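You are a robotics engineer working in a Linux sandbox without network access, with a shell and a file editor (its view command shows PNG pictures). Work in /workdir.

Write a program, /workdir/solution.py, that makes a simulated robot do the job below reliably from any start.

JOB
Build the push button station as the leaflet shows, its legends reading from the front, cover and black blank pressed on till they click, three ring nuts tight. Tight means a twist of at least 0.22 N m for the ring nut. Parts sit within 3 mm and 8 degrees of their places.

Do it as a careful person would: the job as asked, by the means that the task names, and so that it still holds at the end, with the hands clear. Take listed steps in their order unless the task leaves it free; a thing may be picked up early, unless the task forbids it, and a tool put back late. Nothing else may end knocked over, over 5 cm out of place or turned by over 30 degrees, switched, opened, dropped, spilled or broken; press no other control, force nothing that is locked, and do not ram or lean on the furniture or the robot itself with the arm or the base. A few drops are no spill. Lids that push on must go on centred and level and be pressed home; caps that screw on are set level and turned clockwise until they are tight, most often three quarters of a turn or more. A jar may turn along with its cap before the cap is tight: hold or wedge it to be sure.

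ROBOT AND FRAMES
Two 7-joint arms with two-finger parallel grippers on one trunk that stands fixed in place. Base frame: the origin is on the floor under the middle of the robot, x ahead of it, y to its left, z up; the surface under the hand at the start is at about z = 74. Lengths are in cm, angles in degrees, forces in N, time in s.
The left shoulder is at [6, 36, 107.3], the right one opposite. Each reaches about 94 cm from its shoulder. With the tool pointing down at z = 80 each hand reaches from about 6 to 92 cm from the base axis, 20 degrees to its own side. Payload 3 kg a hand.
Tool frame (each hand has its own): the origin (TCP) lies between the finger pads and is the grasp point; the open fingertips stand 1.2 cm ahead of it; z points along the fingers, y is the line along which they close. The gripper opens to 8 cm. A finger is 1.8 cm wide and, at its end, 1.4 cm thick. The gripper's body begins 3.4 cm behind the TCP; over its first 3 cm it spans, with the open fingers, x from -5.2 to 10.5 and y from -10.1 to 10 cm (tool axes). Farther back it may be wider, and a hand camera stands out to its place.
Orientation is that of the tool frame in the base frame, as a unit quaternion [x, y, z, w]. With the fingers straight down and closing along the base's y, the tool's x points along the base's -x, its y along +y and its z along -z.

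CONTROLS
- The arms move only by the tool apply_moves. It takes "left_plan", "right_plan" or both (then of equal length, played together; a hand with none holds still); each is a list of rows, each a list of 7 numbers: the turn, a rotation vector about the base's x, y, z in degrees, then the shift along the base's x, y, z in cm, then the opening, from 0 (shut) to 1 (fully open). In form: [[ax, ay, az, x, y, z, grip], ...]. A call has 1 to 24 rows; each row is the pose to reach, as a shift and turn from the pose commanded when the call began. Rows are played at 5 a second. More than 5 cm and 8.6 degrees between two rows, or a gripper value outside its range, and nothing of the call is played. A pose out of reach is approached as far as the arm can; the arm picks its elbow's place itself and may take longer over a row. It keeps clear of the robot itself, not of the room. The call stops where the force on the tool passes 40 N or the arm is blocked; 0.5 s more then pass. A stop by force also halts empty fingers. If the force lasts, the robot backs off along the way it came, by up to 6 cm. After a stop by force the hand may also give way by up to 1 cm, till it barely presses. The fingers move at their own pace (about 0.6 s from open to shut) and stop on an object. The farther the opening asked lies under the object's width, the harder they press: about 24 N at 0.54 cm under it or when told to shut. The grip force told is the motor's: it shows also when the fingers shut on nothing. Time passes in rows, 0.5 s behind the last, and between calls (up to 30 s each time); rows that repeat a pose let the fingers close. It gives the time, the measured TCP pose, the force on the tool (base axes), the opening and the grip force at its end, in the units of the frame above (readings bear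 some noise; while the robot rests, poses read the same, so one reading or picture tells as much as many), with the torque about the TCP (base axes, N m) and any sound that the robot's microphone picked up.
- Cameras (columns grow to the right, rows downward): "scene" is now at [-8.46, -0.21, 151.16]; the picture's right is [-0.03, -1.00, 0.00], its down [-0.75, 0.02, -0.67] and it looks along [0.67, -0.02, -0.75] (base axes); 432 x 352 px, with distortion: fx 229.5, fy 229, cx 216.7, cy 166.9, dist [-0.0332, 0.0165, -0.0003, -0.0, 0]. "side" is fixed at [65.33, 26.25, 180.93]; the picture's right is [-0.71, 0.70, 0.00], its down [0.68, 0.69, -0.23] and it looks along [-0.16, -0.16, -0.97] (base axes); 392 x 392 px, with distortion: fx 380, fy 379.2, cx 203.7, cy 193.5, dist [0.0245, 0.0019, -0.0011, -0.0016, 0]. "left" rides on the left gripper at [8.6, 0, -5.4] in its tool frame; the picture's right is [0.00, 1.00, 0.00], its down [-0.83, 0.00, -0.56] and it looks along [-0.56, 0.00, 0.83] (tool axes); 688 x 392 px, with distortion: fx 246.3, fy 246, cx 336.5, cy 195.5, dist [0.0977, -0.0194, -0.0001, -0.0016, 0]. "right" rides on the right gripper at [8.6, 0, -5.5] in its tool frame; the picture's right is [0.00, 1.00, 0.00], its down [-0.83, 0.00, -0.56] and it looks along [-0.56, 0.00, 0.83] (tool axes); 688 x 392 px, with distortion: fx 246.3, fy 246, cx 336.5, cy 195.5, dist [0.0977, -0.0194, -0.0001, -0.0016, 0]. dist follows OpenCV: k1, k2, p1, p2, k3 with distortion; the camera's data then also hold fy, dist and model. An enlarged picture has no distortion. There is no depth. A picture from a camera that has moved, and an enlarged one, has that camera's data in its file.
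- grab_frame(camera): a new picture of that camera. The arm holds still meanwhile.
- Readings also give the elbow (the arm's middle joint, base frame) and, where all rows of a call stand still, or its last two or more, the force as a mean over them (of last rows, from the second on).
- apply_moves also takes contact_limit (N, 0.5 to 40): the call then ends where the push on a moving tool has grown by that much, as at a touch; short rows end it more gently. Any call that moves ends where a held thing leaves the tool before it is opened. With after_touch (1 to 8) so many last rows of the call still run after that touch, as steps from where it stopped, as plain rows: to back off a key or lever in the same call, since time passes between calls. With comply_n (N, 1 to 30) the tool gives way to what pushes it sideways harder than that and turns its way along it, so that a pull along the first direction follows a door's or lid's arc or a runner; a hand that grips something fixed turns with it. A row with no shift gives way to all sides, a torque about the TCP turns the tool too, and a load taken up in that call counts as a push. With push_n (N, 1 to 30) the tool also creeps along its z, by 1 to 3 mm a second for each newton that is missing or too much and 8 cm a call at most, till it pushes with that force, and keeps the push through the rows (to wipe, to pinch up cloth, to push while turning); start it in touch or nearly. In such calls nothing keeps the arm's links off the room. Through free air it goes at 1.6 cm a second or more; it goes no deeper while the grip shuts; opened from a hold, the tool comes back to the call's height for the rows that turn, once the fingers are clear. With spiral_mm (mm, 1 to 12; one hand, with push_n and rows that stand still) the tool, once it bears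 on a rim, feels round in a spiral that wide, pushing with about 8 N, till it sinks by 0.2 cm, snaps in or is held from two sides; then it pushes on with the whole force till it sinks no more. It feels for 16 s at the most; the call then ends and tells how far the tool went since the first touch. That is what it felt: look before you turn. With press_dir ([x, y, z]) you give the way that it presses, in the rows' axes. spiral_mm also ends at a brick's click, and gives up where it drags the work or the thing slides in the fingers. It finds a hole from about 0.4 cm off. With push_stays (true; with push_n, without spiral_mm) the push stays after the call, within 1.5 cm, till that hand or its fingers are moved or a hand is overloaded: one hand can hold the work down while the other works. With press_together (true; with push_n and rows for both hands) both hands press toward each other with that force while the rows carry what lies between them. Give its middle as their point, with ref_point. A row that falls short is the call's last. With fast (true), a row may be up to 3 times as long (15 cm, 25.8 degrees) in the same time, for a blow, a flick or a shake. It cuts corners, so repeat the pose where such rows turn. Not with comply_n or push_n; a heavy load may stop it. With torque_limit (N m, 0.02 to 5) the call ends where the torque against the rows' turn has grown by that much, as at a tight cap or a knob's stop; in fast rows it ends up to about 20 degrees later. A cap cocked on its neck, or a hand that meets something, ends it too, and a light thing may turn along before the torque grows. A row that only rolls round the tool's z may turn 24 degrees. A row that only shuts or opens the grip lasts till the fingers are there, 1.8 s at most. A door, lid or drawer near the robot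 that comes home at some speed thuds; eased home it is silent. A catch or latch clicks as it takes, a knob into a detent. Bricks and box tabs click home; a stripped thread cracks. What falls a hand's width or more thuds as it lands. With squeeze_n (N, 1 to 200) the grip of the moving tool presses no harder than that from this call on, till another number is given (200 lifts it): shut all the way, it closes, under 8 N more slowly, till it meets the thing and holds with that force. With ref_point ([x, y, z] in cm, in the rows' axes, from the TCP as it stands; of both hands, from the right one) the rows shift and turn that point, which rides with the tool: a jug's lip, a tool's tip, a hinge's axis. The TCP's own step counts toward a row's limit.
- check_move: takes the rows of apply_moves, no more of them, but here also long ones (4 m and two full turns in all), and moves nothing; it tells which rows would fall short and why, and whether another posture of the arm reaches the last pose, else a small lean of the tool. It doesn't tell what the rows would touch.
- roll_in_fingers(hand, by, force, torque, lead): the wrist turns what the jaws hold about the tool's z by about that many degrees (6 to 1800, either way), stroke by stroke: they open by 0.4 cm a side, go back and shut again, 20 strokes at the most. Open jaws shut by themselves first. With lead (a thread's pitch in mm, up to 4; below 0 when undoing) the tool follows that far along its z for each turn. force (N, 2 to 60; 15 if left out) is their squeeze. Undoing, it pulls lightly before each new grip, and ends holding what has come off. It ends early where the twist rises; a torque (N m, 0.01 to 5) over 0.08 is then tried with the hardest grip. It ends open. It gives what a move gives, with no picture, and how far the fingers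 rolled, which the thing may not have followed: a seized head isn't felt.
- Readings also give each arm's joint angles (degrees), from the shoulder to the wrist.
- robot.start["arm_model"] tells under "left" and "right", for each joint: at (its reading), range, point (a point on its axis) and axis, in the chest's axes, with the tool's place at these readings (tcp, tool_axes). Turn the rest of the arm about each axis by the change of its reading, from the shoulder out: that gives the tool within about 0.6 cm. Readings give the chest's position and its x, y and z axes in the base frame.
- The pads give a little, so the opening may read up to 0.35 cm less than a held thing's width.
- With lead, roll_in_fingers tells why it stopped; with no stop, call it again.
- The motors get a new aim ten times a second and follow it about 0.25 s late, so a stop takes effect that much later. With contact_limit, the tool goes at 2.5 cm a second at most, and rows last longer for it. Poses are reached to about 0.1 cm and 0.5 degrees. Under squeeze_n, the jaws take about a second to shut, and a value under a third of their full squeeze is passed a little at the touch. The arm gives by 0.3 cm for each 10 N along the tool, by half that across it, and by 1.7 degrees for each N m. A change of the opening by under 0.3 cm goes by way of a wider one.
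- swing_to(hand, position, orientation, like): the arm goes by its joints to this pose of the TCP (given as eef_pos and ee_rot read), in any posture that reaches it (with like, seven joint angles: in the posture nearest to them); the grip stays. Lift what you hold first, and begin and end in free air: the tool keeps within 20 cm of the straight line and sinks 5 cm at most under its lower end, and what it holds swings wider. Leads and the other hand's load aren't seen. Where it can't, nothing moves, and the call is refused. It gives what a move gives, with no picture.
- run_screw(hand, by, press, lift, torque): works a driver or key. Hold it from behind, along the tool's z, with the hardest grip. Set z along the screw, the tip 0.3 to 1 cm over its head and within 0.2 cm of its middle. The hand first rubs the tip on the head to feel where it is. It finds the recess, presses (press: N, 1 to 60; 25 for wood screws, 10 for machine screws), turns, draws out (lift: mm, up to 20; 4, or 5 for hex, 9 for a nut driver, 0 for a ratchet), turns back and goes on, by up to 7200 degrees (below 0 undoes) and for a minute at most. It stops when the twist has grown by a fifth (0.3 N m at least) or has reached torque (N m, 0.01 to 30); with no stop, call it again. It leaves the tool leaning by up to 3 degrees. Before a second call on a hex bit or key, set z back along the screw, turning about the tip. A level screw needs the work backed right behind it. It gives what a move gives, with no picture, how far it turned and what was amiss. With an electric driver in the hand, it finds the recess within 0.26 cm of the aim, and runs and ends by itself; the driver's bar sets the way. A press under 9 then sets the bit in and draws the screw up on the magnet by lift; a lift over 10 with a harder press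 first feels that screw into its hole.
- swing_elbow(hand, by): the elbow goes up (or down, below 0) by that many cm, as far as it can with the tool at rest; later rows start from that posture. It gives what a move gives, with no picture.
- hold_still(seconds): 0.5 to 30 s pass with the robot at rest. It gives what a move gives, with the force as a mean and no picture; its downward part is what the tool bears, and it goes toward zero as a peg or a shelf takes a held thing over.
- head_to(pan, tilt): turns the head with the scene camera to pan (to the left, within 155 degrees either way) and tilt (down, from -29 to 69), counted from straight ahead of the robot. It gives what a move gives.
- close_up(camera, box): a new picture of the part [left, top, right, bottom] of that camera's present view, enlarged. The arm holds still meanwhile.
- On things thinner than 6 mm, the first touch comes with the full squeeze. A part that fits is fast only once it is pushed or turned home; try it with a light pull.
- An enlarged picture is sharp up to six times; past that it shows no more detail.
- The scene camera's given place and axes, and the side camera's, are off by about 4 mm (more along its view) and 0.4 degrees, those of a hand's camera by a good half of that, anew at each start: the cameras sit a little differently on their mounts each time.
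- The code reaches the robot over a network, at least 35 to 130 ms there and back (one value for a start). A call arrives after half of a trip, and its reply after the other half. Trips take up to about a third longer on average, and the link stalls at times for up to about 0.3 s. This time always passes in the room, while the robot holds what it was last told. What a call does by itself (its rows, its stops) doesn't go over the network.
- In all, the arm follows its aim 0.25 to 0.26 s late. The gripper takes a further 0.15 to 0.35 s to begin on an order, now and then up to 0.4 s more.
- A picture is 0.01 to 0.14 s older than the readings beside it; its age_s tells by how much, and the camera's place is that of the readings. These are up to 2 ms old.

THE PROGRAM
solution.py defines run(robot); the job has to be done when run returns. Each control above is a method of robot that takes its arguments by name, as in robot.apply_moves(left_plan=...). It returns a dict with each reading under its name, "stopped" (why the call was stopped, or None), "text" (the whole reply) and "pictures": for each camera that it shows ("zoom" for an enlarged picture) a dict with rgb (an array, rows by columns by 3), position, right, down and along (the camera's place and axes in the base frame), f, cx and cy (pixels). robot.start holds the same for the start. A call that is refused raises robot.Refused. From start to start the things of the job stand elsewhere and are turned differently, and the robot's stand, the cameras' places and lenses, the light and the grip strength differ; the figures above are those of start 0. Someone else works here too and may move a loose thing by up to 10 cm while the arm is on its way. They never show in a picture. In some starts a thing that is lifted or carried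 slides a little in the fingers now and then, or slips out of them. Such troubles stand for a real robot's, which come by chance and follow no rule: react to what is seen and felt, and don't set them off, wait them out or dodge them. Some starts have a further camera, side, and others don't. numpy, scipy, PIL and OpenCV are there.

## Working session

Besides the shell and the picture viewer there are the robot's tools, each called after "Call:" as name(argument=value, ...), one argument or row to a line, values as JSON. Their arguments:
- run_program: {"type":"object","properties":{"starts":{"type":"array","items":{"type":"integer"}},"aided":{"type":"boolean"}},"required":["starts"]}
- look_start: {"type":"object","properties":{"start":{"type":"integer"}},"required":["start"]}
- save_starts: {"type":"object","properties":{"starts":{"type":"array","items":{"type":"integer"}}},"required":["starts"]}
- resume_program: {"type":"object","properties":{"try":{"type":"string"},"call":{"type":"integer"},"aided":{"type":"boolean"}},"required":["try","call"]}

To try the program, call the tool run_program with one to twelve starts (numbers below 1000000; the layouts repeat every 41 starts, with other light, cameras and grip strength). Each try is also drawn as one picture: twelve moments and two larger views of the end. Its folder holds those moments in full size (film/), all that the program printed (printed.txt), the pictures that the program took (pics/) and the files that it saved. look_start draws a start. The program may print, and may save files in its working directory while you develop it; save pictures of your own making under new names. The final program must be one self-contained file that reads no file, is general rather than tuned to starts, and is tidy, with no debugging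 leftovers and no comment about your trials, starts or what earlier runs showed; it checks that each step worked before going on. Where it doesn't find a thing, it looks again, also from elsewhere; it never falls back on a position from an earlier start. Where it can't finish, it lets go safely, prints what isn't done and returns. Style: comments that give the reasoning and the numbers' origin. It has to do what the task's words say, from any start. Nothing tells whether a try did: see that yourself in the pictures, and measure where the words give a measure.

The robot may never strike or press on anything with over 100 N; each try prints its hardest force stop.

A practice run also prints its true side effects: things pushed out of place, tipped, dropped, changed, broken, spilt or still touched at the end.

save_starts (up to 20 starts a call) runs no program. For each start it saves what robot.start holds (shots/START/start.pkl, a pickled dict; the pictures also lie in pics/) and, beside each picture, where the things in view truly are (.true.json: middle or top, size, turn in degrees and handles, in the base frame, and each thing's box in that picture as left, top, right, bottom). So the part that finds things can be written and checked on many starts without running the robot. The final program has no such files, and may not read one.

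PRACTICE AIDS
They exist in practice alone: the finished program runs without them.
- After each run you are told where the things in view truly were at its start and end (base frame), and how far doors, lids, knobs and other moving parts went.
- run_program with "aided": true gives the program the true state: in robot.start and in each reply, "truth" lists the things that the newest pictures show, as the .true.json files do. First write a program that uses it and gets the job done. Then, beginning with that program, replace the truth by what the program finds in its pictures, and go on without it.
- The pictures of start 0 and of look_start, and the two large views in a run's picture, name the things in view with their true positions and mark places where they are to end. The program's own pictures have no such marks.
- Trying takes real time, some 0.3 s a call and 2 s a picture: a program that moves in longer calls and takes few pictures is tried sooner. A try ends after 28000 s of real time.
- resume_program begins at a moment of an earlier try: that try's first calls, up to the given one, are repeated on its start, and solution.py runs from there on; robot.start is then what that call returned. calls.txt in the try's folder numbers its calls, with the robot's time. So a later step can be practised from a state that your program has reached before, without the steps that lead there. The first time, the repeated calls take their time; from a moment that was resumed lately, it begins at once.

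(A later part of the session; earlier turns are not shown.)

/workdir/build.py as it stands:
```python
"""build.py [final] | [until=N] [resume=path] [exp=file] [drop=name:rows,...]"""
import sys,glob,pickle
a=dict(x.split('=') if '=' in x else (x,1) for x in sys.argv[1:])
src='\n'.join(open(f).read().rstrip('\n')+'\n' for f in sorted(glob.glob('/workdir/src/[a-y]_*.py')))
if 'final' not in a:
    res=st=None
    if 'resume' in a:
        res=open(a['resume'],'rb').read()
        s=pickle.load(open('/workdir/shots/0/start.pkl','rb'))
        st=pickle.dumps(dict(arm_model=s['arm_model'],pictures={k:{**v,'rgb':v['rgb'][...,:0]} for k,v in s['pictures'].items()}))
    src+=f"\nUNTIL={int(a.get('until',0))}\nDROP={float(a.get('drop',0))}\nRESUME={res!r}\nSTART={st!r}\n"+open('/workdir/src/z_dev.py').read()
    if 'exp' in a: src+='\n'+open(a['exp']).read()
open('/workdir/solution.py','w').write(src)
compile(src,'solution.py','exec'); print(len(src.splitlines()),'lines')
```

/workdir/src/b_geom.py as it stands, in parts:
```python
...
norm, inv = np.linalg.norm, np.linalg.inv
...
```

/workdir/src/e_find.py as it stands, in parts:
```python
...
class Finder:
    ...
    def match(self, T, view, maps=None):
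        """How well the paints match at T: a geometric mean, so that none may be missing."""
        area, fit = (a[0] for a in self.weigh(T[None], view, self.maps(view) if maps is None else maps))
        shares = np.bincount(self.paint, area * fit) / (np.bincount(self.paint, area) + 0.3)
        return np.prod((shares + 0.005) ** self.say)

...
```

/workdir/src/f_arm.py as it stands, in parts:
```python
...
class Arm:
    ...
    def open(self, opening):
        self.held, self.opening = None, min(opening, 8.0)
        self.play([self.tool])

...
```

```bash
cd /workdir && for f in runs/04[0-9]_*/log.txt runs/05[01]_*/log.txt runs/03[5-9]_*/log.txt; do grep -H "STOP " $f | grep -v -E "STOP contact|torque|STOPOVER|left the|leaves|no longer" | cut -c1-260; done 2>/dev/null | head -30; echo; cat runs/04[0-9]_*/log.txt runs/05[01]_*/log.txt | grep -o "STOP .*" | cut -c1-60 | sed 's/[0-9.]\+/N/g' | sort | uniq -c | sort -rn | head
```

```text
runs/041_start20/log.txt:[57 105s]   lower.feel l 14 {'contact_limit': 4} [42.57 -8.19 80.71] y179.8 l1.1 F [-0.1, 0.0, 0.3] Tz 0.03 w 2.94   STOP row 14 (left hand): contact 
runs/041_start20/log.txt:[85 147s]   lower.feel l 13 {'contact_limit': 4} [ 42.65 -14.73  80.65] y-89.9 l0.4 F [0.5, -0.6, 0.5] Tz 0.04 w 2.94   STOP row 13 (left hand): contact 
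runs/041_start20/log.txt:[110 183s]   lower.feel l 13 {'contact_limit': 4} [ 42.54 -21.25  81.56] y-89.7 l0.5 F [-0.6, -0.9, -1.2] Tz -0.03 w 2.95   STOP row 6 (left hand): contact 
runs/041_start20/log.txt:[139 229s]   lower.feel r 24 {'contact_limit': 4} [ 43.01 -18.03  82.15] y90.0 l0.3 F [0.2, -0.6, -2.4] Tz -0.01 w 5.62   STOP row 7 (right hand): contact 
runs/041_start20/log.txt:[141 237s]   lower.press r 6 {'push_n': 5, 'press_dir': [0, 0, -1], 'spiral_mm': 2} [ 42.94 -17.92  80.07] y89.8 l5.3 F [1.3, 1.7, -4.5] Tz 0.02 w 5.62   STOP row 6 (right hand): it sank and bears again, or is held from two sides {'the
runs/041_start20/log.txt:[167 275s]   lower.feel r 14 {'contact_limit': 4} [43.14 -8.29 81.41] y0.2 l20.4 F [0.2, -0.1, -0.3] Tz -0.01 w 4.33   STOP row 14 (right hand): contact 
runs/041_start20/log.txt:[224 389s]   grip.feel r 7 {'contact_limit': 2} [ 67.29 -52.79  75.23] y-26.9 l0.1 F [0.1, 0.6, 0.1] Tz 0.01 w 5.58   STOP row 3 (right hand): contact 
runs/041_start20/log.txt:[263 456s]   lower.feel l 14 {'contact_limit': 4} [ 42.96 -21.35  81.21] y179.7 l0.7 F [1.0, 1.0, 0.2] Tz 0.0 w 4.35   STOP row 14 (left hand): contact 
runs/041_start20/log.txt:[297 512s]   lower.feel r 13 {'contact_limit': 4} [42.54 -8.32 81.75] y44.8 l0.5 F [-0.1, 0.7, -0.6] Tz 0.02 w 3.76   STOP row 13 (right hand): contact 
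runs/041_start20/log.txt:[364 641s]   lower.feel r 13 {'contact_limit': 4} [ 42.45 -14.73  82.75] y0.6 l0.3 F [0.1, 0.5, 1.3] Tz -0.02 w 3.72   STOP row 6 (right hand): contact 
runs/041_start20/log.txt:[366 647s]   lower.press r 6 {'push_n': 5, 'press_dir': [0, 0, -1], 'spiral_mm': 2} [ 42.52 -14.76  81.77] y0.3 l0.7 F [0.2, -0.9, 0.8] Tz -0.05 w 3.72   STOP row 6 (right hand): it sank and bears again, or is held from two sides {'the
runs/041_start20/log.txt:[440 804s]   lower.feel r 13 {'contact_limit': 4} [ 42.51 -21.31  81.84] y-0.1 l0.5 F [-1.0, 0.0, 1.3] Tz 0.01 w 3.76   STOP row 13 (right hand): contact 
runs/041_start20/log.txt:[508 940s]   lower.feel r 11 {'contact_limit': 4} [ 42.52 -27.78  81.19] y-0.1 l0.5 F [0.2, 0.6, -4.6] Tz 0.03 w 3.58   STOP row 11 (right hand): contact {'heard': 'snap'}
runs/041_start24/log.txt:[57 103s]   lower.feel l 13 {'contact_limit': 4} [57.66  1.78 80.65] y-0.2 l0.2 F [-0.7, -0.7, 0.0] Tz 0.02 w 2.95   STOP row 13 (left hand): contact 
runs/041_start24/log.txt:[109 184s]   lower.feel r 14 {'contact_limit': 4} [ 57.64 -11.28  80.59] y0.5 l0.3 F [-0.4, 0.6, -0.4] Tz -0.01 w 2.94   STOP row 14 (right hand): contact 
runs/041_start24/log.txt:[149 261s]   set_down.feel r 15 {'contact_limit': 3} [54.32 14.99 76.84] y60.3 l0.4 F [0.2, -0.9, -1.7] Tz -0.01 w 1.91   STOP row 10 (right hand): contact 
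runs/041_start24/log.txt:[179 315s]   lower.feel r 23 {'contact_limit': 4} [58.07 -8.07 82.33] y90.0 l0.5 F [0.4, -0.3, -2.0] Tz 0.01 w 5.56   STOP row 6 (right hand): contact 
runs/041_start24/log.txt:[181 323s]   lower.press r 6 {'push_n': 5, 'press_dir': [0, 0, -1], 'spiral_mm': 2} [58.   -7.87 80.15] y89.8 l5.5 F [-0.2, 1.6, -2.9] Tz 0.15 w 5.56   STOP row 6 (right hand): it sank and bears again, or is held from two sides {'the r
runs/041_start24/log.txt:[204 356s]   lower.feel r 13 {'contact_limit': 4} [58.28  1.71 81.19] y0.1 l0.1 F [-0.6, -0.3, 0.7] Tz -0.01 w 4.36   STOP row 13 (right hand): contact 
runs/041_start24/log.txt:[228 390s]   lower.feel r 13 {'contact_limit': 4} [58.26 -4.73 81.19] y0.3 l0.4 F [0.8, -0.5, 0.0] Tz -0.01 w 4.32   STOP row 13 (right hand): contact 
runs/041_start24/log.txt:[255 425s]   lower.feel r 13 {'contact_limit': 4} [ 58.27 -11.29  81.2 ] y-0.0 l0.6 F [0.2, 0.4, 1.3] Tz 0.03 w 4.36   STOP row 13 (right hand): contact 
runs/041_start24/log.txt:[309 527s]   lower.feel l 13 {'contact_limit': 4} [57.55  1.71 82.8 ] y-0.3 l0.6 F [1.1, 0.1, 0.8] Tz -0.03 w 3.74   STOP row 9 (left hand): contact 
runs/041_start24/log.txt:[395 710s]   lower.feel r 13 {'contact_limit': 4} [57.76 -4.81 81.8 ] y-0.2 l0.3 F [0.0, 0.5, -0.9] Tz 0.0 w 3.73   STOP row 11 (right hand): contact 
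runs/041_start24/log.txt:[461 837s]   lower.feel r 13 {'contact_limit': 4} [ 57.68 -11.26  83.25] y0.1 l2.3 F [-0.5, 0.7, 0.3] Tz -0.02 w 3.67   STOP row 6 (right hand): contact 
runs/041_start24/log.txt:[535 974s]   lower.feel l 11 {'contact_limit': 4} [ 57.77 -17.78  81.58] y-0.2 l0.2 F [0.3, -0.2, 0.4] Tz -0.02 w 3.61   STOP row 8 (left hand): contact 
runs/041_start27/log.txt:[84 142s]   lower.feel l 13 {'contact_limit': 4} [ 57.7  -14.76  80.74] y-0.2 l15.1 F [-1.7, -0.4, 0.4] Tz -0.04 w 2.93   STOP row 13 (left hand): contact 
runs/041_start27/log.txt:[138 230s]   lower.feel r 23 {'contact_limit': 4} [ 57.95 -18.02  80.32] y90.2 l0.2 F [1.8, 1.1, -3.3] Tz 0.02 w 5.61   STOP row 23 (right hand): contact 
runs/041_start27/log.txt:[164 270s]   lower.feel r 13 {'contact_limit': 4} [58.1  -8.34 81.2 ] y-0.1 l0.3 F [0.8, -0.2, 0.1] Tz -0.03 w 4.34   STOP row 13 (right hand): contact 
runs/041_start27/log.txt:[191 310s]   lower.feel r 13 {'contact_limit': 4} [ 58.11 -14.84  81.2 ] y-0.0 l0.4 F [0.2, -0.7, 0.6] Tz -0.01 w 4.34   STOP row 13 (right hand): contact 
runs/041_start27/log.txt:[217 345s]   lower.feel r 13 {'contact_limit': 4} [ 57.94 -21.34  81.55] y-0.5 l0.1 F [1.2, 1.0, -0.7] Tz 0.0 w 4.32   STOP row 11 (right hand): contact 

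    390 STOP row N (right hand): contact 
    165 STOP row N (left hand): contact 
    136 STOP row N (right hand): the torque grew by the amount aske
     62 STOP row N (right hand): it sank and bears again, or is held
     55 STOP row N (left hand): it sank and bears again, or is held 
     25 STOP row N (left hand): contact {'heard': 'snap'}
     18 STOP row N (right hand): contact {'heard': 'snap'}
     17 STOP row N (right hand): the torque grew by the amount asked
     10 STOP row N (right hand): the held thing left the tool 
      9 STOP row N (left hand): the held thing left the tool 
```

```bash
cd /workdir && python3 - <<'E'
rows=[l.split() for l in open('runs/052_start404/calls.txt')]
t=0; out=[]
for r in rows:
    d=float(r[1])-t; t=float(r[1])
    k={'apply_moves':'','close_up':'P','check_move':'c','swing_to':'S'}.get(r[3],r[3][:2])
    out.append((f"\n[{r[0]} {t:.0f}s] " if int(r[0])%25==1 else '')+(k if k in('P','c') else f"{k}{d:.1f}"))
print(' '.join(out))
E
ls runs/052_start404/film | head -20; ls runs/052_start404/pics | head -5
```

```text
[1 4s] 4.0 4.6 he1.1 ho1.0 P P P P c 5.4 1.2 P c 3.4 P c 4.2 P c 3.0 P 6.6 2.1 c 4.6 
[26 56s] P c 2.5 P c 3.4 P c 4.2 P c 3.4 P c 5.3 0.8 P 1.3 2.3 1.0 1.6 1.6 c 5.0 P 
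[51 93s] 1.2 3.0 0.9 1.0 0.9 1.0 1.0 3.4 1.1 1.6 1.4 P 5.9 1.3 c 3.2 P c 4.7 P 1.2 2.4 0.9 1.7 1.7 
[76 133s] c 5.4 5.4 P 1.4 2.9 1.0 1.0 0.9 1.0 1.0 1.6 1.8 1.5 1.7 1.4 P c 5.4 2.2 P c 4.2 P 1.2 
[101 178s] 2.5 1.0 0.9 1.2 1.6 c 5.6 1.6 P 1.2 2.9 1.0 1.0 0.9 1.0 0.9 1.8 1.8 2.0 1.6 1.3 P 5.9 1.7 c 
[126 221s] 5.0 P c 3.9 P 1.3 2.6 1.6 1.6 c 2.0 P 1.6 2.2 0.9 1.0 1.0 0.9 1.7 1.8 4.2 1.2 1.5 1.4 P 
[151 263s] 8.0 S4.8 c 6.2 5.0 P c 5.4 1.1 P 1.1 2.4 1.0 1.7 1.5 c 5.4 0.9 P 1.2 2.3 1.0 1.0 0.9 1.0 
[176 310s] 0.9 1.7 1.7 1.2 1.6 1.3 P 5.8 1.3 c 3.0 P c 1.9 P 1.3 2.5 1.7 1.6 c 5.4 3.0 P 1.4 2.3 
[201 351s] 1.0 1.0 0.9 1.0 1.0 3.5 1.2 1.7 1.4 P 5.7 c 5.4 3.4 P c 5.4 1.6 P 1.1 2.6 0.9 1.7 1.6 c 
[226 399s] 4.4 P 1.4 2.3 1.0 3.5 1.2 1.5 1.4 P 7.8 S4.5 c 3.6 P c 2.0 P 1.3 2.8 1.0 1.7 1.7 c 5.4 
[251 445s] 0.9 P 1.2 2.4 1.0 0.9 1.0 0.9 1.0 1.8 1.8 1.8 4.9 1.6 3.8 1.0 2.0 5.3 1.9 3.7 1.0 2.1 5.4 1.2 3.7 
[276 498s] 1.0 2.0 4.5 1.0 3.8 1.9 5.6 1.2 3.7 1.0 1.9 7.1 1.2 3.7 2.0 3.4 1.2 0.8 0.8 0.8 0.8 0.7 0.8 0.8 0.7 
[301 550s] 0.8 0.8 0.7 0.8 1.1 1.6 1.4 P c 3.4 P c 4.0 P 1.2 2.4 0.9 1.0 1.7 1.5 c 3.8 P 1.3 2.6 
[326 583s] 0.9 1.0 0.9 1.0 1.0 3.0 1.8 3.3 1.4 3.8 0.9 2.0 5.1 1.6 3.8 1.0 2.3 5.5 1.6 3.7 2.0 5.4 1.1 3.8 1.0 
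[351 643s] 1.9 5.4 1.2 3.8 1.9 4.8 1.2 3.7 1.0 0.9 2.0 5.0 1.3 0.8 0.7 0.8 0.8 0.7 0.8 0.8 0.7 0.8 0.7 0.8 0.8 
[376 685s] 0.7 1.2 1.6 1.3 P c 3.2 P c 4.4 P c 5.4 2.2 P c 5.4 1.9 P 1.3 2.4 1.0 1.6 1.6 c 
[401 742s] 4.4 P 1.2 2.4 1.0 0.9 1.0 1.0 0.9 1.6 1.8 3.2 1.8 2.9 1.4 3.8 0.9 1.0 2.2 5.3 1.6 3.7 1.0 2.2 5.4 
[426 791s] 1.0 3.7 1.0 0.9 2.0 5.4 0.9 3.8 0.9 2.0 4.6 1.6 3.7 1.0 1.0 2.1 5.8 1.6 3.7 1.0 1.0 1.9 6.6 1.3 0.8 
[451 850s] 0.7 0.8 0.8 0.7 0.8 0.7 1.6 0.8 0.7 0.8 0.7 0.8 0.8 0.7 2.3 1.5 1.4 P 5.4 0.8 S5.3 c 4.8 P c 
[476 888s] 4.3 P 1.1 2.3 1.0 1.7 1.5 c 4.0 P 1.3 2.2 0.9 1.0 0.9 1.0 1.0 2.0 1.7 2.4 1.4 1.5 1.4 P 5.8 
[501 927s] 2.3
00_0s.png
01_49s.png
02_78s.png
03_124s.png
04_161s.png
05_226s.png
06_285s.png
07_394s.png
08_497s.png
09_683s.png
10_804s.png
11_927s.png
000_left.json
000_left.png
000_right.json
000_right.png
000_scene.json
```

```bash
cd /workdir && cat > tmp/forces.py <<'E'
import glob,re,sys,numpy as np,collections
big=[];by=collections.defaultdict(list)
for f in sorted(glob.glob('runs/0[3-9]*/log.txt')):
    if int(f[5:8])<int(sys.argv[1]): continue
    for l in open(f):
        m=re.match(r'\[(\d+) (\d+)s\]\s+(\S+) ([lr]) .* F \[(.*?)\]',l)
        if m:
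            F=np.array(eval('['+m[5]+']')); by[m[3]].append(np.linalg.norm(F))
            big.append((np.linalg.norm(F),f,m[1],m[3],F))
for k,v in sorted(by.items(),key=lambda kv:-max(kv[1]))[:14]: print(k,len(v),np.percentile(v,[50,90,99,100]).round(1))
for b in sorted(big,key=lambda b:-b[0])[:14]: print(round(b[0],1),*b[1:])
E
python3 tmp/forces.py 35; python3 - <<'E'
for run in ('042_start30',):
    rows=[l.split() for l in open(f'/workdir/runs/{run}/calls.txt')]
    t=0; out=[]
    for r in rows:
        d=float(r[1])-t; t=float(r[1])
        k={'apply_moves':'','close_up':'P','check_move':'c','swing_to':'S'}.get(r[3],r[3][:2])
        out.append((f"\n[{r[0]} {t:.0f}s] " if int(r[0])%25==1 else '')+(k if k in('P','c') else f"{k}{d:.1f}"))
    print(' '.join(out))
E
```

```text
latch.press 18 [ 6.   9.8 18.8 20. ]
fasten.press 258 [ 4.7  6.6 11.1 19.2]
make_room.drag 20 [ 6.3  8.3 12.6 13.3]
screw.turn 1476 [ 3.3  5.8  8.4 10.8]
lower.press 466 [2.9 5.4 7.  9.3]
lower.feel 1626 [1.1 2.2 4.  6.7]
tighten.turn 2584 [1.  3.2 5.1 6.7]
screw.shut 1266 [0.8 1.7 3.9 5.8]
let_go.open 925 [0.8 1.3 2.8 4.2]
take.shut 1005 [0.8 1.4 2.7 4.1]
lower.settle 3148 [1.  2.  2.9 3.7]
lower.move 814 [1.  1.9 2.9 3.6]
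lift.feel 1020 [1.  2.  2.9 3.5]
carry.move 1220 [1.  1.9 2.7 3.5]
20.0 runs/051_start318/log.txt 335 latch.press [-4.2  5.8 18.7]
19.2 runs/035_start91/log.txt 176 fasten.press [-0.2 -2.9 19. ]
13.3 runs/036_start99/log.txt 593 make_room.drag [ 2.  12.4  4.4]
12.8 runs/051_start318/log.txt 328 latch.press [-3.7  3.5 11.7]
11.9 runs/036_start124/log.txt 168 fasten.press [-0.1 -3.5 11.4]
11.4 runs/035_start91/log.txt 175 fasten.press [-0.6 -5.7  9.9]
10.8 runs/050_start307/log.txt 148 fasten.press [-4.2  0.3  9.9]
10.8 runs/048_start298/log.txt 410 screw.turn [-9.  -3.9  4.4]
10.5 runs/050_start310/log.txt 330 screw.turn [-7.7 -6.7  2.3]
9.7 runs/048_start298/log.txt 392 screw.turn [-3.1 -7.4  5.5]
9.6 runs/035_start96/log.txt 334 screw.turn [-1.8 -6.9  6.5]
9.6 runs/050_start310/log.txt 325 screw.turn [-6.2 -2.9  6.8]
9.6 runs/036_start99/log.txt 450 make_room.drag [-1.2  5.1  8.1]
9.5 runs/051_start321/log.txt 437 screw.turn [-1.1 -4.2  8.5]

[1 5s] 5.0 2.7 he1.2 ho1.0 P P P P c 5.4 2.1 P c 3.3 P c 4.2 P c 3.0 P 5.7 2.4 c 3.8 
[26 53s] P c 3.0 P c 3.8 P c 4.1 P c 3.5 P c 5.4 P 1.2 2.5 0.9 1.7 1.5 c 5.4 0.9 P 
[51 91s] 1.1 3.0 1.0 0.9 1.0 0.9 1.8 1.8 17.7 2.0 1.5 1.4 P c 2.5 P c 3.5 P 1.2 2.3 1.0 1.1 1.6 c 
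[76 144s] 5.4 0.7 P 1.2 2.9 1.0 0.9 0.9 1.0 1.0 1.8 1.8 3.2 1.4 1.6 1.3 P 4.9 c 5.4 2.7 P c 4.2 P 
[101 184s] 1.2 2.4 0.9 1.6 1.6 c 2.1 P 1.2 3.1 1.0 0.9 1.0 0.9 1.0 2.1 1.7 18.4 1.9 1.6 1.4 P 5.7 2.8 c 
[126 242s] 4.1 P c 4.0 P 1.2 2.4 0.9 1.0 1.7 1.5 c 1.9 P 1.5 2.1 1.0 0.9 1.0 0.9 0.9 5.0 2.5 1.8 1.6 
[151 278s] 1.4 P c 4.2 P c 1.7 P 1.2 2.3 1.0 1.6 1.6 c 5.2 P 1.2 2.3 1.0 0.9 1.0 0.9 1.0 2.1 1.8 
[176 312s] 1.1 1.8 1.3 P c 4.0 P c 2.1 P 1.6 2.4 1.0 0.9 1.7 1.6 c 5.4 1.5 P 1.2 2.5 1.0 0.9 1.0 
[201 347s] 0.9 1.0 3.3 1.0 1.5 1.4 P c 2.7 P 7.6 S5.1 c c 5.4 4.4 P 1.2 2.3 0.9 1.0 1.7 1.5 c 4.6 
[226 394s] P 1.2 2.4 0.9 1.0 1.0 0.9 3.1 1.2 1.5 1.4 P 5.7 2.8 c 3.0 P c 3.0 P 1.2 2.6 1.0 0.9 1.5 
[251 433s] 1.5 c 4.1 P 1.2 2.6 0.9 3.5 1.7 3.4 1.4 3.7 1.0 0.9 1.0 0.9 2.2 5.1 0.9 3.8 0.9 2.0 5.3 1.1 3.7 
[276 486s] 1.0 1.9 5.4 1.1 3.8 1.9 5.4 1.1 3.8 0.9 2.2 4.7 1.5 3.7 1.0 1.9 6.6 1.2 0.8 0.7 0.8 0.7 0.8 0.7 0.8 
[301 541s] 1.5 0.7 0.8 0.7 0.8 0.7 1.9 1.7 1.3 P c 3.0 P c 4.2 P 1.1 2.9 1.0 0.9 1.0 0.9 1.0 1.3 1.6 
[326 570s] c 4.2 P 1.2 2.3 1.0 0.9 1.0 1.5 1.7 3.2 1.8 2.9 1.6 3.8 0.9 1.9 5.2 1.1 3.8 1.9 5.4 1.1 3.8 0.9 
[351 625s] 2.0 5.3 1.0 3.7 1.0 1.9 4.7 1.1 3.8 0.9 2.2 5.3 1.4 3.7 1.0 1.9 8.1 1.2 0.8 0.7 0.8 0.7 0.7 0.8 0.7 
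[376 680s] 0.8 0.8 0.7 0.7 1.2 1.5 1.5 P c 3.1 P c 2.7 P 1.1 2.6 1.0 2.0 1.6 c 4.8 P 1.2 2.6 0.9 
[401 713s] 1.0 0.9 1.0 0.9 3.3 1.8 2.1 1.6 3.7 1.0 2.1 5.0 1.5 3.8 2.3 5.4 1.1 3.8 0.9 2.2 5.3 1.2 3.7 1.0 1.9 
[426 776s] 5.4 1.8 3.7 1.0 0.9 1.9 5.4 1.6 3.7 1.0 1.9 7.3 1.2 0.8 0.7 0.8 0.7 0.8 0.7 0.7 0.8 0.7 0.8 0.7 0.8 
[451 817s] 1.1 1.6 1.3 P c 2.8 P c 4.0 P 1.1 2.4 0.9 1.7 1.5 c 4.4 P 1.1 2.2 0.9 1.1 1.0 0.9 1.0 
[476 851s] 1.7 1.8 1.6 1.5 1.4 P 3.8 0.7 S2.4
```

```bash
cd /workdir && cat > tmp/odd.py <<'E'
import glob,os,re
n=0
for f in sorted(glob.glob('runs/0[3-9]*/calls.txt')):
    if int(f[5:8])<33: continue
    rows=[l.split() for l in open(f)]
    T=[0]+[float(r[1]) for r in rows]; d=[round(b-a,1) for a,b in zip(T,T[1:])]
    s=lambda k: 0.65<d[k]<0.85 and rows[k][3]=='apply_moves'
    n+=1
    for k in range(3,len(d)-3):
        if d[k]>1.25 and all(s(j) for j in (k-2,k-1,k+1,k+2)):
            print(f[5:-10],k+1,d[k-4:k+12], 'log' if os.path.exists(f[:-9]+'log.txt') else '')
print(n,'runs')
E
python3 tmp/odd.py
```

```text
033_start52 839 [1.3, 0.8, 0.8, 0.8, 1.5, 0.8, 0.8, 0.8, 1.0, 0.8, 0.8, 0.8, 0.8, 0.8, 0.8, 0.8] log
034_start87 287 [0.8, 0.8, 0.8, 0.8, 1.6, 0.8, 0.7, 0.8, 2.0, 1.6, 1.4, 0.1, 0.5, 3.7, 0.1, 1.0] 
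035_start88 416 [7.6, 1.2, 0.8, 0.7, 1.5, 0.7, 0.8, 0.8, 0.7, 0.7, 1.6, 0.7, 0.7, 0.8, 1.5, 0.7] log
035_start88 422 [0.8, 0.8, 0.7, 0.7, 1.6, 0.7, 0.7, 0.8, 1.5, 0.7, 2.2, 1.6, 1.4, 0.0, 6.2, 1.7] log
035_start93 630 [0.8, 0.7, 0.8, 0.8, 1.5, 0.8, 0.7, 2.5, 1.6, 1.3, 0.1, 5.4, 0.8, 2.2, 0.1, 5.0] log
035_start95 979 [0.7, 0.8, 0.7, 0.8, 1.4, 0.8, 0.7, 0.8, 2.1, 1.6, 1.3, 0.0, 0.5, 3.7, 0.1, 0.8] log
036_start127 573 [0.8, 0.7, 0.8, 0.7, 1.5, 0.8, 0.7, 1.9, 1.5, 1.4, 0.0, 1.1, 5.4, 0.8, 1.7, 0.9] log
036_start97 475 [0.9, 0.8, 0.8, 0.8, 1.5, 0.8, 0.8, 0.8, 1.9, 1.6, 1.4, 0.1, 6.0, 0.8, 1.9, 0.1] log
036_start99 1063 [0.8, 0.8, 0.8, 0.8, 1.5, 0.8, 0.8, 0.8, 0.8, 0.8, 0.8, 1.9, 1.6, 1.4, 0.0, 7.6] log
039_start26 372 [0.8, 0.7, 0.8, 0.8, 1.5, 0.8, 0.8, 0.8, 2.2, 1.6, 1.3, 0.1, 0.6, 2.6, 0.1, 1.0] 
039_start28 423 [0.8, 0.7, 0.8, 0.7, 1.5, 0.8, 0.8, 0.7, 0.8, 0.7, 0.8, 0.7, 0.8, 1.9, 1.5, 1.4] 
042_start30 301 [0.7, 0.8, 0.7, 0.8, 1.5, 0.7, 0.8, 0.7, 0.8, 0.7, 1.9, 1.7, 1.3, 0.1, 0.4, 3.0] 
046_start153 298 [0.7, 0.8, 0.8, 0.7, 1.6, 0.7, 0.8, 0.8, 0.7, 2.2, 1.6, 1.3, 0.1, 0.4, 3.6, 0.1] log
046_start30 465 [0.7, 0.8, 0.7, 0.8, 1.5, 0.8, 0.8, 0.7, 1.2, 1.5, 1.4, 0.0, 4.8, 0.7, 6.2, 0.0] log
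047_start289 418 [0.8, 0.8, 0.8, 0.7, 1.6, 0.8, 0.7, 0.8, 0.8, 2.2, 1.6, 1.4, 0.1, 7.6, 3.2, 0.1] log
048_start297 277 [0.8, 0.9, 0.8, 0.8, 1.6, 0.8, 0.8, 2.4, 1.7, 1.4, 0.1, 0.6, 3.0, 0.2, 0.9, 4.2] log
048_start303 381 [0.8, 0.7, 0.8, 0.8, 1.5, 0.7, 0.8, 1.9, 1.5, 1.4, 0.0, 0.4, 3.6, 0.0, 1.0, 2.9] log
048_start303 522 [0.8, 0.8, 0.8, 0.8, 1.5, 0.7, 0.8, 0.7, 0.8, 0.7, 1.9, 1.6, 1.3, 0.1, 0.6, 3.0] log
050_start299 326 [0.8, 0.8, 0.8, 0.7, 1.6, 0.7, 0.8, 2.0, 1.5, 1.4, 0.1, 0.4, 3.8, 0.1, 1.2, 4.4] log
050_start308 487 [0.8, 0.8, 0.7, 0.8, 1.5, 0.8, 0.8, 0.8, 0.7, 2.2, 1.6, 1.4, 0.0, 0.7, 2.9, 0.0] log
050_start310 289 [6.0, 1.3, 0.8, 0.8, 1.5, 0.8, 0.8, 0.8, 0.8, 0.8, 0.8, 0.8, 0.8, 2.0, 1.6, 1.3] log
050_start311 343 [0.8, 0.8, 0.8, 0.8, 1.5, 0.8, 0.8, 0.8, 0.8, 2.3, 1.6, 1.4, 0.0, 0.5, 3.3, 0.0] log
050_start311 406 [7.4, 1.3, 0.8, 0.7, 1.6, 0.8, 0.8, 0.8, 0.8, 0.7, 0.9, 0.7, 0.8, 2.0, 1.6, 1.4] log
051_start317 276 [4.2, 1.2, 0.8, 0.8, 1.5, 0.7, 0.8, 0.8, 0.8, 0.7, 0.8, 0.7, 0.8, 0.8, 1.9, 1.6] log
051_start318 306 [0.8, 0.7, 0.8, 0.7, 1.5, 0.8, 0.7, 0.8, 1.2, 1.5, 1.4, 0.0, 6.2, 0.8, 0.0, 5.4] log
051_start318 479 [0.7, 0.8, 0.7, 0.8, 1.5, 0.7, 0.8, 0.8, 0.7, 1.9, 1.6, 1.3, 0.1, 5.0, 0.8, 2.3] log
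051_start320 420 [0.8, 0.8, 0.8, 0.7, 1.5, 0.8, 0.7, 2.1, 1.6, 1.3, 0.1, 0.5, 3.0, 0.1, 1.3, 4.3] log
051_start326 350 [0.8, 0.8, 0.7, 0.8, 1.6, 0.8, 0.7, 1.0, 1.9, 1.6, 1.4, 0.1, 6.4, 0.8, 0.7, 2.2] log
051_start326 440 [0.8, 0.8, 0.8, 0.7, 1.6, 0.8, 0.8, 0.8, 0.8, 2.0, 1.6, 1.4, 0.1, 0.4, 3.1, 0.0] log
052_start403 299 [0.8, 0.7, 0.8, 0.7, 1.5, 0.8, 0.7, 0.8, 0.7, 1.9, 1.6, 1.3, 0.1, 0.6, 3.3, 0.1] 
052_start403 372 [0.7, 0.8, 0.8, 0.7, 1.5, 0.8, 0.7, 0.8, 0.8, 0.7, 0.8, 2.3, 1.5, 1.4, 0.0, 0.5] 
052_start404 457 [0.8, 0.7, 0.8, 0.7, 1.6, 0.8, 0.7, 0.8, 0.7, 0.8, 0.8, 0.7, 2.3, 1.5, 1.4, 0.1] 
052_start407 292 [0.8, 0.8, 0.7, 0.8, 1.5, 0.7, 0.8, 0.7, 0.8, 0.7, 0.8, 0.7, 1.9, 1.6, 1.4, 0.0] 
126 runs
```

```bash
cd /workdir && for x in "051_start326 350" "050_start311 406"; do set -- $x; awk -v n=$2 '{c=substr($1,2)+0} c>=n-4 && c<=n+9' runs/$1/log.txt | sed 's/  */ /g' | cut -c1-190; echo; done; python3 - <<'E'
def show(run,lo,hi):
    rows=[l.split() for l in open(f'/workdir/runs/{run}/calls.txt')]
    T=[0]+[float(r[1]) for r in rows]
    print(run,[(k+1,rows[k][3][:5],round(T[k+1]-T[k],1)) for k in range(lo-1,hi)])
show('052_start404',148,162); show('052_start404',232,242)
E
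```

```text
[346 637s] tighten.turn r 1 [52.57 -3.19 81.71] y-2.3 l0.4 F [0.7, -0.3, 0.3] Tz 0.22 w 3.71 g25.7 
[347 638s] tighten.turn r 1 [52.57 -3.19 81.71] y-3.9 l0.3 F [1.2, 3.3, -0.3] Tz 0.22 w 3.71 g24.9 
[348 638s] tighten.turn r 1 [52.57 -3.19 81.71] y-5.2 l0.5 F [-0.1, 0.3, -0.4] Tz 0.26 w 3.71 g26.0 
[349 639s] tighten.turn r 1 [52.57 -3.19 81.7 ] y-6.5 l0.4 F [0.3, 0.5, 0.1] Tz 0.24 w 3.71 g25.5 
[350 641s] tighten.turn r 1 [52.57 -3.19 81.71] y-8.4 l0.4 F [1.3, 0.1, 0.2] Tz 0.25 w 3.71 g25.9 
[351 641s] tighten.turn r 1 [52.57 -3.19 81.71] y-9.6 l0.4 F [-3.0, 0.0, 0.0] Tz 0.35 w 3.71 g25.4 
[352 642s] tighten.turn r 1 [52.57 -3.19 81.71] y-11.3 l0.4 F [1.1, 0.4, -4.0] Tz 0.38 w 3.71 g25.9 
[353 643s] tighten.turn r 1 [52.57 -3.21 81.86] y-12.6 l0.3 F [2.1, 0.4, -1.2] Tz 0.37 w 3.71 g25.9 {'heard': 'pop'}
[354 645s] let_go.open r 1 [52.59 -3.24 81.72] y-13.3 l0.4 F [0.3, -0.6, -0.8] Tz 0.0 w 5.01 
[355 647s] fasten.let_go r 5 [52.57 -3.2 85.12] y-13.3 l0.4 F [-0.4, 1.4, 1.0] Tz 0.02 w 5.01 
[356 648s] let_go.move r 4 [52.69 -3.21 88.09] y-13.3 l0.4 F [-0.2, 0.2, 0.4] Tz 0.0 w 5.01 
[356 648s] SITS white nut right (wall 709)
[357 648s] fit#129 see_station station v[54] q0.70 d[ 0.03 0.08 -0.02] r[ 0. -0. -0.39] -> [ 52.98 -12.96 74.88] h-0.5 t0.0 err [-0.01 0.04 -0.02] true y-90.0 t0
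[357 648s] fit#130 best_fit white nut v[54] q0.67 d[-0. 0.02 0.08] r[ 0.07 -0.49 -12.13] -> [52.67 -3.15 80.13] h32.8 t0.5 err [0.06 0.05 0.03] true y-147.0 t0
[357 648s] fit#131 wide white nut v[54] q0.68 d[-0.05 0.02 0.16] r[ -0. -0.7 -12.39] -> [52.62 -3.15 80.21] h32.5 t0.7 err [0.01 0.05 0.11] true y-147.0 t0
[357 648s] TOUCH cover (wall 710)
[358 654s] travel.move r 24 [ 29.04 -62.98 105.48] y-0.1 l0.3 F [0.4, -0.2, 0.2] Tz -0.02 w 0.41 J [13, -59, -54, 150, -45, 79, -11] 
[359 655s] travel.move r 1 [ 28.98 -62.98 105.31] y-0.1 l0.4 F [0.3, -0.3, -0.5] Tz 0.01 w 0.41 J [13, -59, -54, 150, -45, 79, -11] 
[359 655s] STRAIGHTEN right (wall 714)

[402 720s] screw.turn r 24 {'squeeze_n': 10, 'torque_limit': 0.1} [ 57.62 -11.2 81.68] y-43.2 l0.1 F [0.1, 0.3, 0.0] Tz -0.09 w 3.76 g8.2 STOP row 22 (right hand): the torque grew by the amo
[403 721s] tighten.shut r 1 {'squeeze_n': 200} [ 57.62 -11.2 81.68] y-43.2 l0.1 F [-0.2, -0.2, 0.3] Tz 0.01 w 3.71 g22.4 
[404 722s] tighten.turn r 1 [ 57.62 -11.2 81.68] y-44.4 l0.1 F [-0.6, 0.1, 0.3] Tz 0.15 w 3.71 g21.9 
[405 723s] tighten.turn r 1 [ 57.62 -11.2 81.68] y-45.6 l0.2 F [0.3, 0.4, 0.2] Tz 0.11 w 3.71 g21.7 
[406 724s] tighten.turn r 1 [ 57.63 -11.19 81.68] y-47.4 l0.2 F [0.3, 0.2, -1.1] Tz 0.14 w 3.71 g21.7 
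[407 725s] tighten.turn r 1 [ 57.63 -11.19 81.68] y-48.6 l0.1 F [0.0, 0.8, -0.3] Tz 0.18 w 3.71 g21.9 
[408 726s] tighten.turn r 1 [ 57.63 -11.19 81.68] y-50.2 l0.1 F [0.0, -0.5, -0.2] Tz 0.23 w 3.71 g22.2 
[409 727s] tighten.turn r 1 [ 57.63 -11.19 81.68] y-51.8 l0.1 F [0.2, 0.7, 0.6] Tz 0.24 w 3.71 g22.3 
[410 727s] tighten.turn r 1 [ 57.63 -11.19 81.68] y-53.2 l0.1 F [-0.1, -0.2, 0.1] Tz 0.24 w 3.71 g22.5 
[411 728s] tighten.turn r 1 [ 57.63 -11.19 81.68] y-54.6 l0.1 F [-0.1, 0.8, 0.5] Tz 0.32 w 3.71 g22.3 
[412 729s] tighten.turn r 1 [ 57.63 -11.2 81.68] y-56.1 l0.1 F [0.3, 2.6, 0.2] Tz 0.3 w 3.71 g22.0 
[413 730s] tighten.turn r 1 [ 57.63 -11.19 81.68] y-57.5 l0.1 F [3.2, 1.0, 0.0] Tz 0.33 w 3.71 g21.6 
[414 730s] tighten.turn r 1 [ 57.63 -11.19 81.68] y-58.9 l0.1 F [0.1, -0.1, 0.1] Tz 0.35 w 3.71 g22.2 
[415 732s] let_go.open r 1 [ 57.63 -11.23 81.63] y-59.5 l0.1 F [0.2, 0.0, 0.3] Tz -0.02 w 5.02 

052_start404 [(148, 'apply', 1.5), (149, 'apply', 1.4), (150, 'close', 0.0), (151, 'apply', 8.0), (152, 'swing', 4.8), (153, 'check', 0.0), (154, 'apply', 6.2), (155, 'apply', 5.0), (156, 'close', 0.1), (157, 'check', 1.1), (158, 'apply', 5.4), (159, 'apply', 1.1), (160, 'close', 0.1), (161, 'apply', 1.1), (162, 'apply', 2.4)]
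052_start404 [(232, 'apply', 1.2), (233, 'apply', 1.5), (234, 'apply', 1.4), (235, 'close', 0.0), (236, 'apply', 7.8), (237, 'swing', 4.5), (238, 'check', 0.0), (239, 'apply', 3.6), (240, 'close', 0.1), (241, 'check', 1.0), (242, 'apply', 2.0)]
```

```bash
cd /workdir && sed -n 1185,1400p solution.py
```

```text
    """The tool pointing down at many yaws and these leans: the angles and the poses."""
    yaws, leans = np.reshape(np.meshgrid(range(-180, 180, 15), leans), (2, -1))
    return yaws, leans, spin(yaws) @ pose(turn=np.outer(leans, (0, 1, 0))) @ DOWN


class Cell:
    """Keeps the places of all things up to date, and the hands clear of them."""

    def __init__(self, robot):
        self.robot = Link(robot)
        self.arms = [Arm(self.robot, side) for side in ('left', 'right')]
        self.places = {}                    # poses of the leaflet, the box and the loose parts
        self.built = ()                     # names of the parts in their seats
        self.clutter = np.zeros((0, 3))     # points on large things that are no part of the kit
        self.rails = np.zeros((0, 3))       # points on the rails near the part that was last looked at
        self.engaged = set()                # parts that a catch or thread holds: lifting one would wreck the rest
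        self.strayed = set()                # parts that may lie anyhow, after a setback
        self.suspects = set()               # operators that may have been knocked out of their seats
        self.bench, self.board, self.vacant = None, None, None      # plans of table top, board and bare board
        self.head_error = np.zeros(3)       # by how much the head camera misplaces things

    def seat(self, name):
        return self.places['box'] @ SEATS[name]

    def on_seat(self, name, within):
        """Whether a part that is not yet fastened lies in or just over its seat."""
        if name not in SEATS:
            return False
        off = (self.places[name] - self.seat(name))[:3, 3]
        return norm(off * (1, 1, 0.3)) < within and tilt(self.places[name]) < 25 * within

    def things(self, *but):
        """(shape, pose) of all that is known and in no hand."""
        poses = {**self.places, **{name: self.seat(name) for name in self.built}}
        return [(SHAPES[name], T) for name, T in poses.items() if name not in (*but, *(arm.held for arm in self.arms))]

    def attend(self, name, *views):
        """Tells the views what may hide this thing; gives its shape, for the box with all that is built into it."""
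        for view in views:
            view.blockers = view.hand + self.things(name, *self.built * (name == 'box'))
        return station_shape(self.built) if name == 'box' else SHAPES[name]

    def obstacles(self, *but):
        return np.concatenate([self.rails] + [apply(T, shape.points) for shape, T in self.things(*but)])

    # ------------------------------------------------------------ keeping clear

    def clearance(self, arm, T, opening, points, floor=BOARD):
        """The least gap between the hand at T and the points or the bench."""
        local = apply(inv(T), points)
        near = np.r_[local[(abs(local - (0, 0, -12)) < (15, 15, 20)).all(1)], [(0, 0, 99)]]
        wrist = arm.wrist(T)
        body = min(HAND.distance(near).min(), HAND.lowest(T) - BOARD,
                   min(norm(points - wrist, axis=1).min(initial=99), wrist[2] - BOARD) - 7)
        tips = fingers(round(opening, 1))
        return min(body - 0.3, tips.distance(near).min(), 5 * (tips.lowest(T) - floor) + 0.3)

    def crowding(self, arm, T, opening, points, floor=BOARD):
        """A price for working at T. The clutter's size is a guess, so it forbids nothing."""
        room = self.clearance(arm, T, opening, points, floor)
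        if room < 0.05:
            return np.inf
        return 4 * max(1.2 - room, 0) + 4 * np.clip(1 - self.clearance(arm, T, opening, self.clutter, 0), 0, 4)

    def room(self, arm, T, points):
        """The least gap that the hand at T, with what it holds, leaves."""
        room = self.clearance(arm, T, max(arm.opening, arm.width), points, 0)
        if arm.held:
            room = min(room, SHAPES[arm.held].distance(apply(inv(T @ arm.in_hand), points)).min(initial=99))
        return room

    def travel(self, arm, goal):
        """Up, across over all that may stand on the bench, and down."""
        if tilt(arm.tool @ DOWN) > 40 > tilt(goal @ DOWN) and not arm.held and norm((goal - arm.tool)[:2, 3]) > 1:
            # The wrist comes out of a steep lean best at the spot where it went into it.
            self.travel(arm, at(spin(yaw_and_lean(arm.tool)[0]) @ DOWN, (*arm.tool[:2, 3], OVER_ALL + 4)))
        start, points = arm.tool, np.r_[self.obstacles(), self.clutter]
        load = [(HAND, np.eye(4)), (fingers(8), np.eye(4))] + ([(SHAPES[arm.held], arm.in_hand)] if arm.held else [])

        def over(T, rise, back):
            low = min(shape.lowest(T @ grip) for shape, grip in load)
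            inward = unit((arm.shoulder - T[:3, 3]) * (1, 1, 0))
            return pose(back * inward + (0, 0, max(OVER_ALL + rise - low, 0))) @ T

        enough, ways = min(2, self.room(arm, start, points), self.room(arm, goal, points)) - 0.1, []
        for rise, back in sorted(((r, b) for r in range(0, 22, 3) for b in (0, 7, 14)), key=sum):
            via = over(start, rise, back), over(goal, rise, back)
            ways.append((min(self.room(arm, T, points) for T in arm.route(start, *via, goal, step=2.5, turn=12)), via))
            if ways[-1][0] > enough:
                break
        arm.move(*max(ways, key=lambda way: way[0])[1], goal, rest=4)

    def carry(self, arm, goal):
        """Takes the held part round things rather than over them, and no higher than it must."""
        shape, start, points = SHAPES[arm.held], arm.tool, np.r_[self.obstacles(), self.clutter]
        if np.less(gap(start, goal), (3, 5)).all() and self.room(arm, start, points) > 1:
            return arm.move(goal, rest=4)
        bends = np.random.default_rng(0).normal(size=(400, 2, 3)) * np.linspace(0, 20, 400)[:, None, None] * (1, 1, 0)

        def bent(bends, rows):
            line = np.array([start] + arm.route(start, goal, step=99, turn=999, least=rows))
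            share = np.linspace(0, 1, len(line))[:, None]
            return pose(3 * share * (1 - share) * np.c_[1 - share, share] @ bends) @ line

        ways = bent(bends, 12)
        foot = apply(ways @ arm.in_hand, shape.points[::len(shape.points) // 12])[..., :2]
        risk = (8 * np.clip(1 - spatial.cKDTree(points[:, :2]).query(foot, distance_upper_bound=4)[0] / 4, 0, 1)
                + 1 * ~on_plan(self.vacant, foot) + 20 * ~on_plan(self.bench, foot)).max(-1)
        steps = norm(np.diff(ways[..., :2, 3], axis=1), axis=-1)
        cost = (steps * (2 + risk[:, 1:] + risk[:, :-1])).sum(1) / 2 + np.minimum(arm.effort(ways), 99).sum(1)
        best = cost.argmin()
        way = bent(bends[best], min(max(steps[best].max() * 3, len(arm.route(start, goal, turn=7)), 2), 21))
        # A part that slips has to get clear of the fingers before it lands, or it wedges under them.
        heights = apply(way @ arm.in_hand, shape.corners)[..., 2]
        way[:, 2, 3] += BOARD + np.maximum(2.5 - heights.min(1), np.ptp(heights, axis=1) + 0.5 - fingers(4).lowest(way))
        way[[0, -1]] = start, goal
        for T in way:
            while self.room(arm, T, points) < 1.7 + shape.radius / 8 and T[2, 3] < 110:
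                T[2, 3] += 0.7
        way[:, 2, 3] = ndimage.maximum_filter1d(way[:, 2, 3], 3)
        if arm.can_follow(*way, goal):
            arm.move(*way, goal, rest=4)
        else:
            self.travel(arm, goal)

    def straighten(self, arm, goal):
        """Swings an arm that rows have wound up. A swing strays by up to 20 cm, so it begins that high."""
        rise = max(OVER_ALL + 20 - arm.tool[2, 3], 0)
        arm.follow(arm.route(arm.tool, raised(arm.tool, rise), step=2), contact_limit=15)
        arm.swing(goal)

    def park(self, arm):
        if gap(arm.tool, arm.rest)[0] > 5 and arm.contortion < 100:
            with suppress(Setback):
                self.travel(arm, arm.rest)
        if gap(arm.tool, arm.rest)[0] > 5 or arm.contortion > 45:
            self.straighten(arm, arm.rest)

    def reaches(self, arm, *poses):
        """Whether the arm can go through these poses. Only one arm is over the bench at a time."""
        self.park(self.arms[arm is self.arms[0]])
        return arm.can_follow(*poses)

    # ------------------------------------------------------------ the head camera

    def head_view(self):
        """The bench, put together from three enlargements, with both arms out of the way."""
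        for arm in self.arms:
            self.park(arm)
        self.robot.head_to(pan=-3, tilt=52)
        self.robot.hold_still(seconds=0.5)
        size = np.array(self.robot.start['pictures']['scene']['rgb'].shape[1::-1])

        def enlarged(low, high):
            return self.robot.close_up(camera='scene', box=[float(v) for v in (*low, *high)])['pictures']['zoom']

        wide, tiles = enlarged((0, 0), size), []
        for y in (30, -8, -46):
            uv = View(wide).project([(50, y, BOARD), (50, y - 30, BOARD)])
            half = size / size[0] * norm(uv[1] - uv[0])
            middle = np.clip(uv[0], half, size - half)
            tiles.append(enlarged(middle - half, middle + half))
        view = View(stitched(wide, tiles))
        view.camera = pose(-self.head_error) @ view.camera
        return view

    def survey(self):
        """Looks for all things, the plainest first, as what is found masks the rest; gives the view."""
        view = self.head_view()
        for name in BY_EASE:
            found = sight(SHAPES[name], view, self.things(), tries=7)
            if found and found[0][0] > FAINT:
                self.places[name] = found[0][1]
        self.map_bench(view)
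        return view

    def map_bench(self, view):
        self.bench = ndimage.binary_erosion(view.plan(view.bench, TABLE) > 0.5, iterations=10)
        self.vacant = ndimage.binary_erosion(ndimage.gaussian_filter(view.plan(view.paints['board'], BOARD), 1) > 0.5,
                                             iterations=3)
        cells = np.argwhere(ndimage.binary_opening(self.vacant, iterations=3))
        outline = cv2.convexHull(cells[:, ::-1].astype(np.int32))
        self.board = cv2.fillConvexPoly(np.zeros(self.vacant.shape, np.uint8), outline, 1) > 0
        # A column over the bench may be filled as far up as the picture shows no bench behind it.
        filled = (1 - view.paints['ground']) * (1 - view.paints['metal']) * (1 - view.paints['white']) > 0.5
        filled &= ~ndimage.binary_dilation(view.covered(self.things()), iterations=6)
        filled = cv2.morphologyEx(filled.astype(np.uint8), cv2.MORPH_CLOSE, np.ones((5, 5)))
        filled = cv2.morphologyEx(filled, cv2.MORPH_OPEN, np.ones((21, 21))) * view.bench
        levels = np.arange(TABLE + 1, TABLE + 16, 2)
        columns = np.cumprod([view.plan(filled, z) > 0.5 for z in levels], axis=0)[:, ::4, ::4]
        level, i, j = np.nonzero(columns)
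        self.clutter = np.c_[PLAN[::4, ::4][i, j], levels[level]]

    # ------------------------------------------------------------ the hand cameras

    def go_over(self, options, opening, rise, but=None):
        """Of (price, arm, pose), goes `rise` over the best that has room and is in reach; gives arm and pose."""
        points = self.obstacles(but)
        options = [(cost + self.crowding(arm, T, opening, points), arm, T) for cost, arm, T in cheapest(options, 200)]
        for _, arm, T in cheapest(options, 12):
            if self.reaches(arm, raised(T, rise)):
                self.travel(arm, raised(T, rise))
                return arm, T
        raise Setback('no hand gets there')

    def go_and_face(self, arms, point, distance, yaw=0, lean=0):
        """Aims a hand camera at the point, from as near to this yaw and lean as can be; gives the arm."""
        yaws, leans, turned = attitudes((-30, -15, 0, 15, 30))
        wish, options = abs(wrapped(yaws - yaw)) / 20 + abs(leans - lean) / 6, []
        for rank, arm in enumerate(arms):
            poses = at(turned, point - turned[:, :3, :3] @ apply(arm.mount, (0, 0, distance)) - (0, 0, 1))
            options += [(cost + 4 * rank, arm, T) for cost, T in zip(wish + arm.effort(poses), poses)]
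        return self.go_over(options, 8, 1)[0]

    def handiest(self, *points):
        """The arms, that one first which best reaches all these points."""
```

```bash
cd /workdir && cp solution.py old/solution_052.py && python3 build.py && sed -n 150,175p src/z_dev.py
```

```text
2269 lines
    _LOG = open('log.txt', 'w'); _REC = open('fits.pkl', 'wb'); _S['t0'] = _tm.time()
    if RESUME:
        robot.start.setdefault('pictures', {}); robot.start.update({k: v for k, v in _pk.loads(START).items() if k not in robot.start})
        robot.start['pictures'] = _pk.loads(START)['pictures']
    try: _run(_Robot(robot))
    except KeyboardInterrupt: print('stopped as asked')
    except Exception: _log(_tb.format_exc()); print(_tb.format_exc()[-600:])
    _log('END', f"wall {_tm.time() - _S['t0']:.0f}"); print('t', _S['t'], 'wall', round(_tm.time() - _S['t0']))
```

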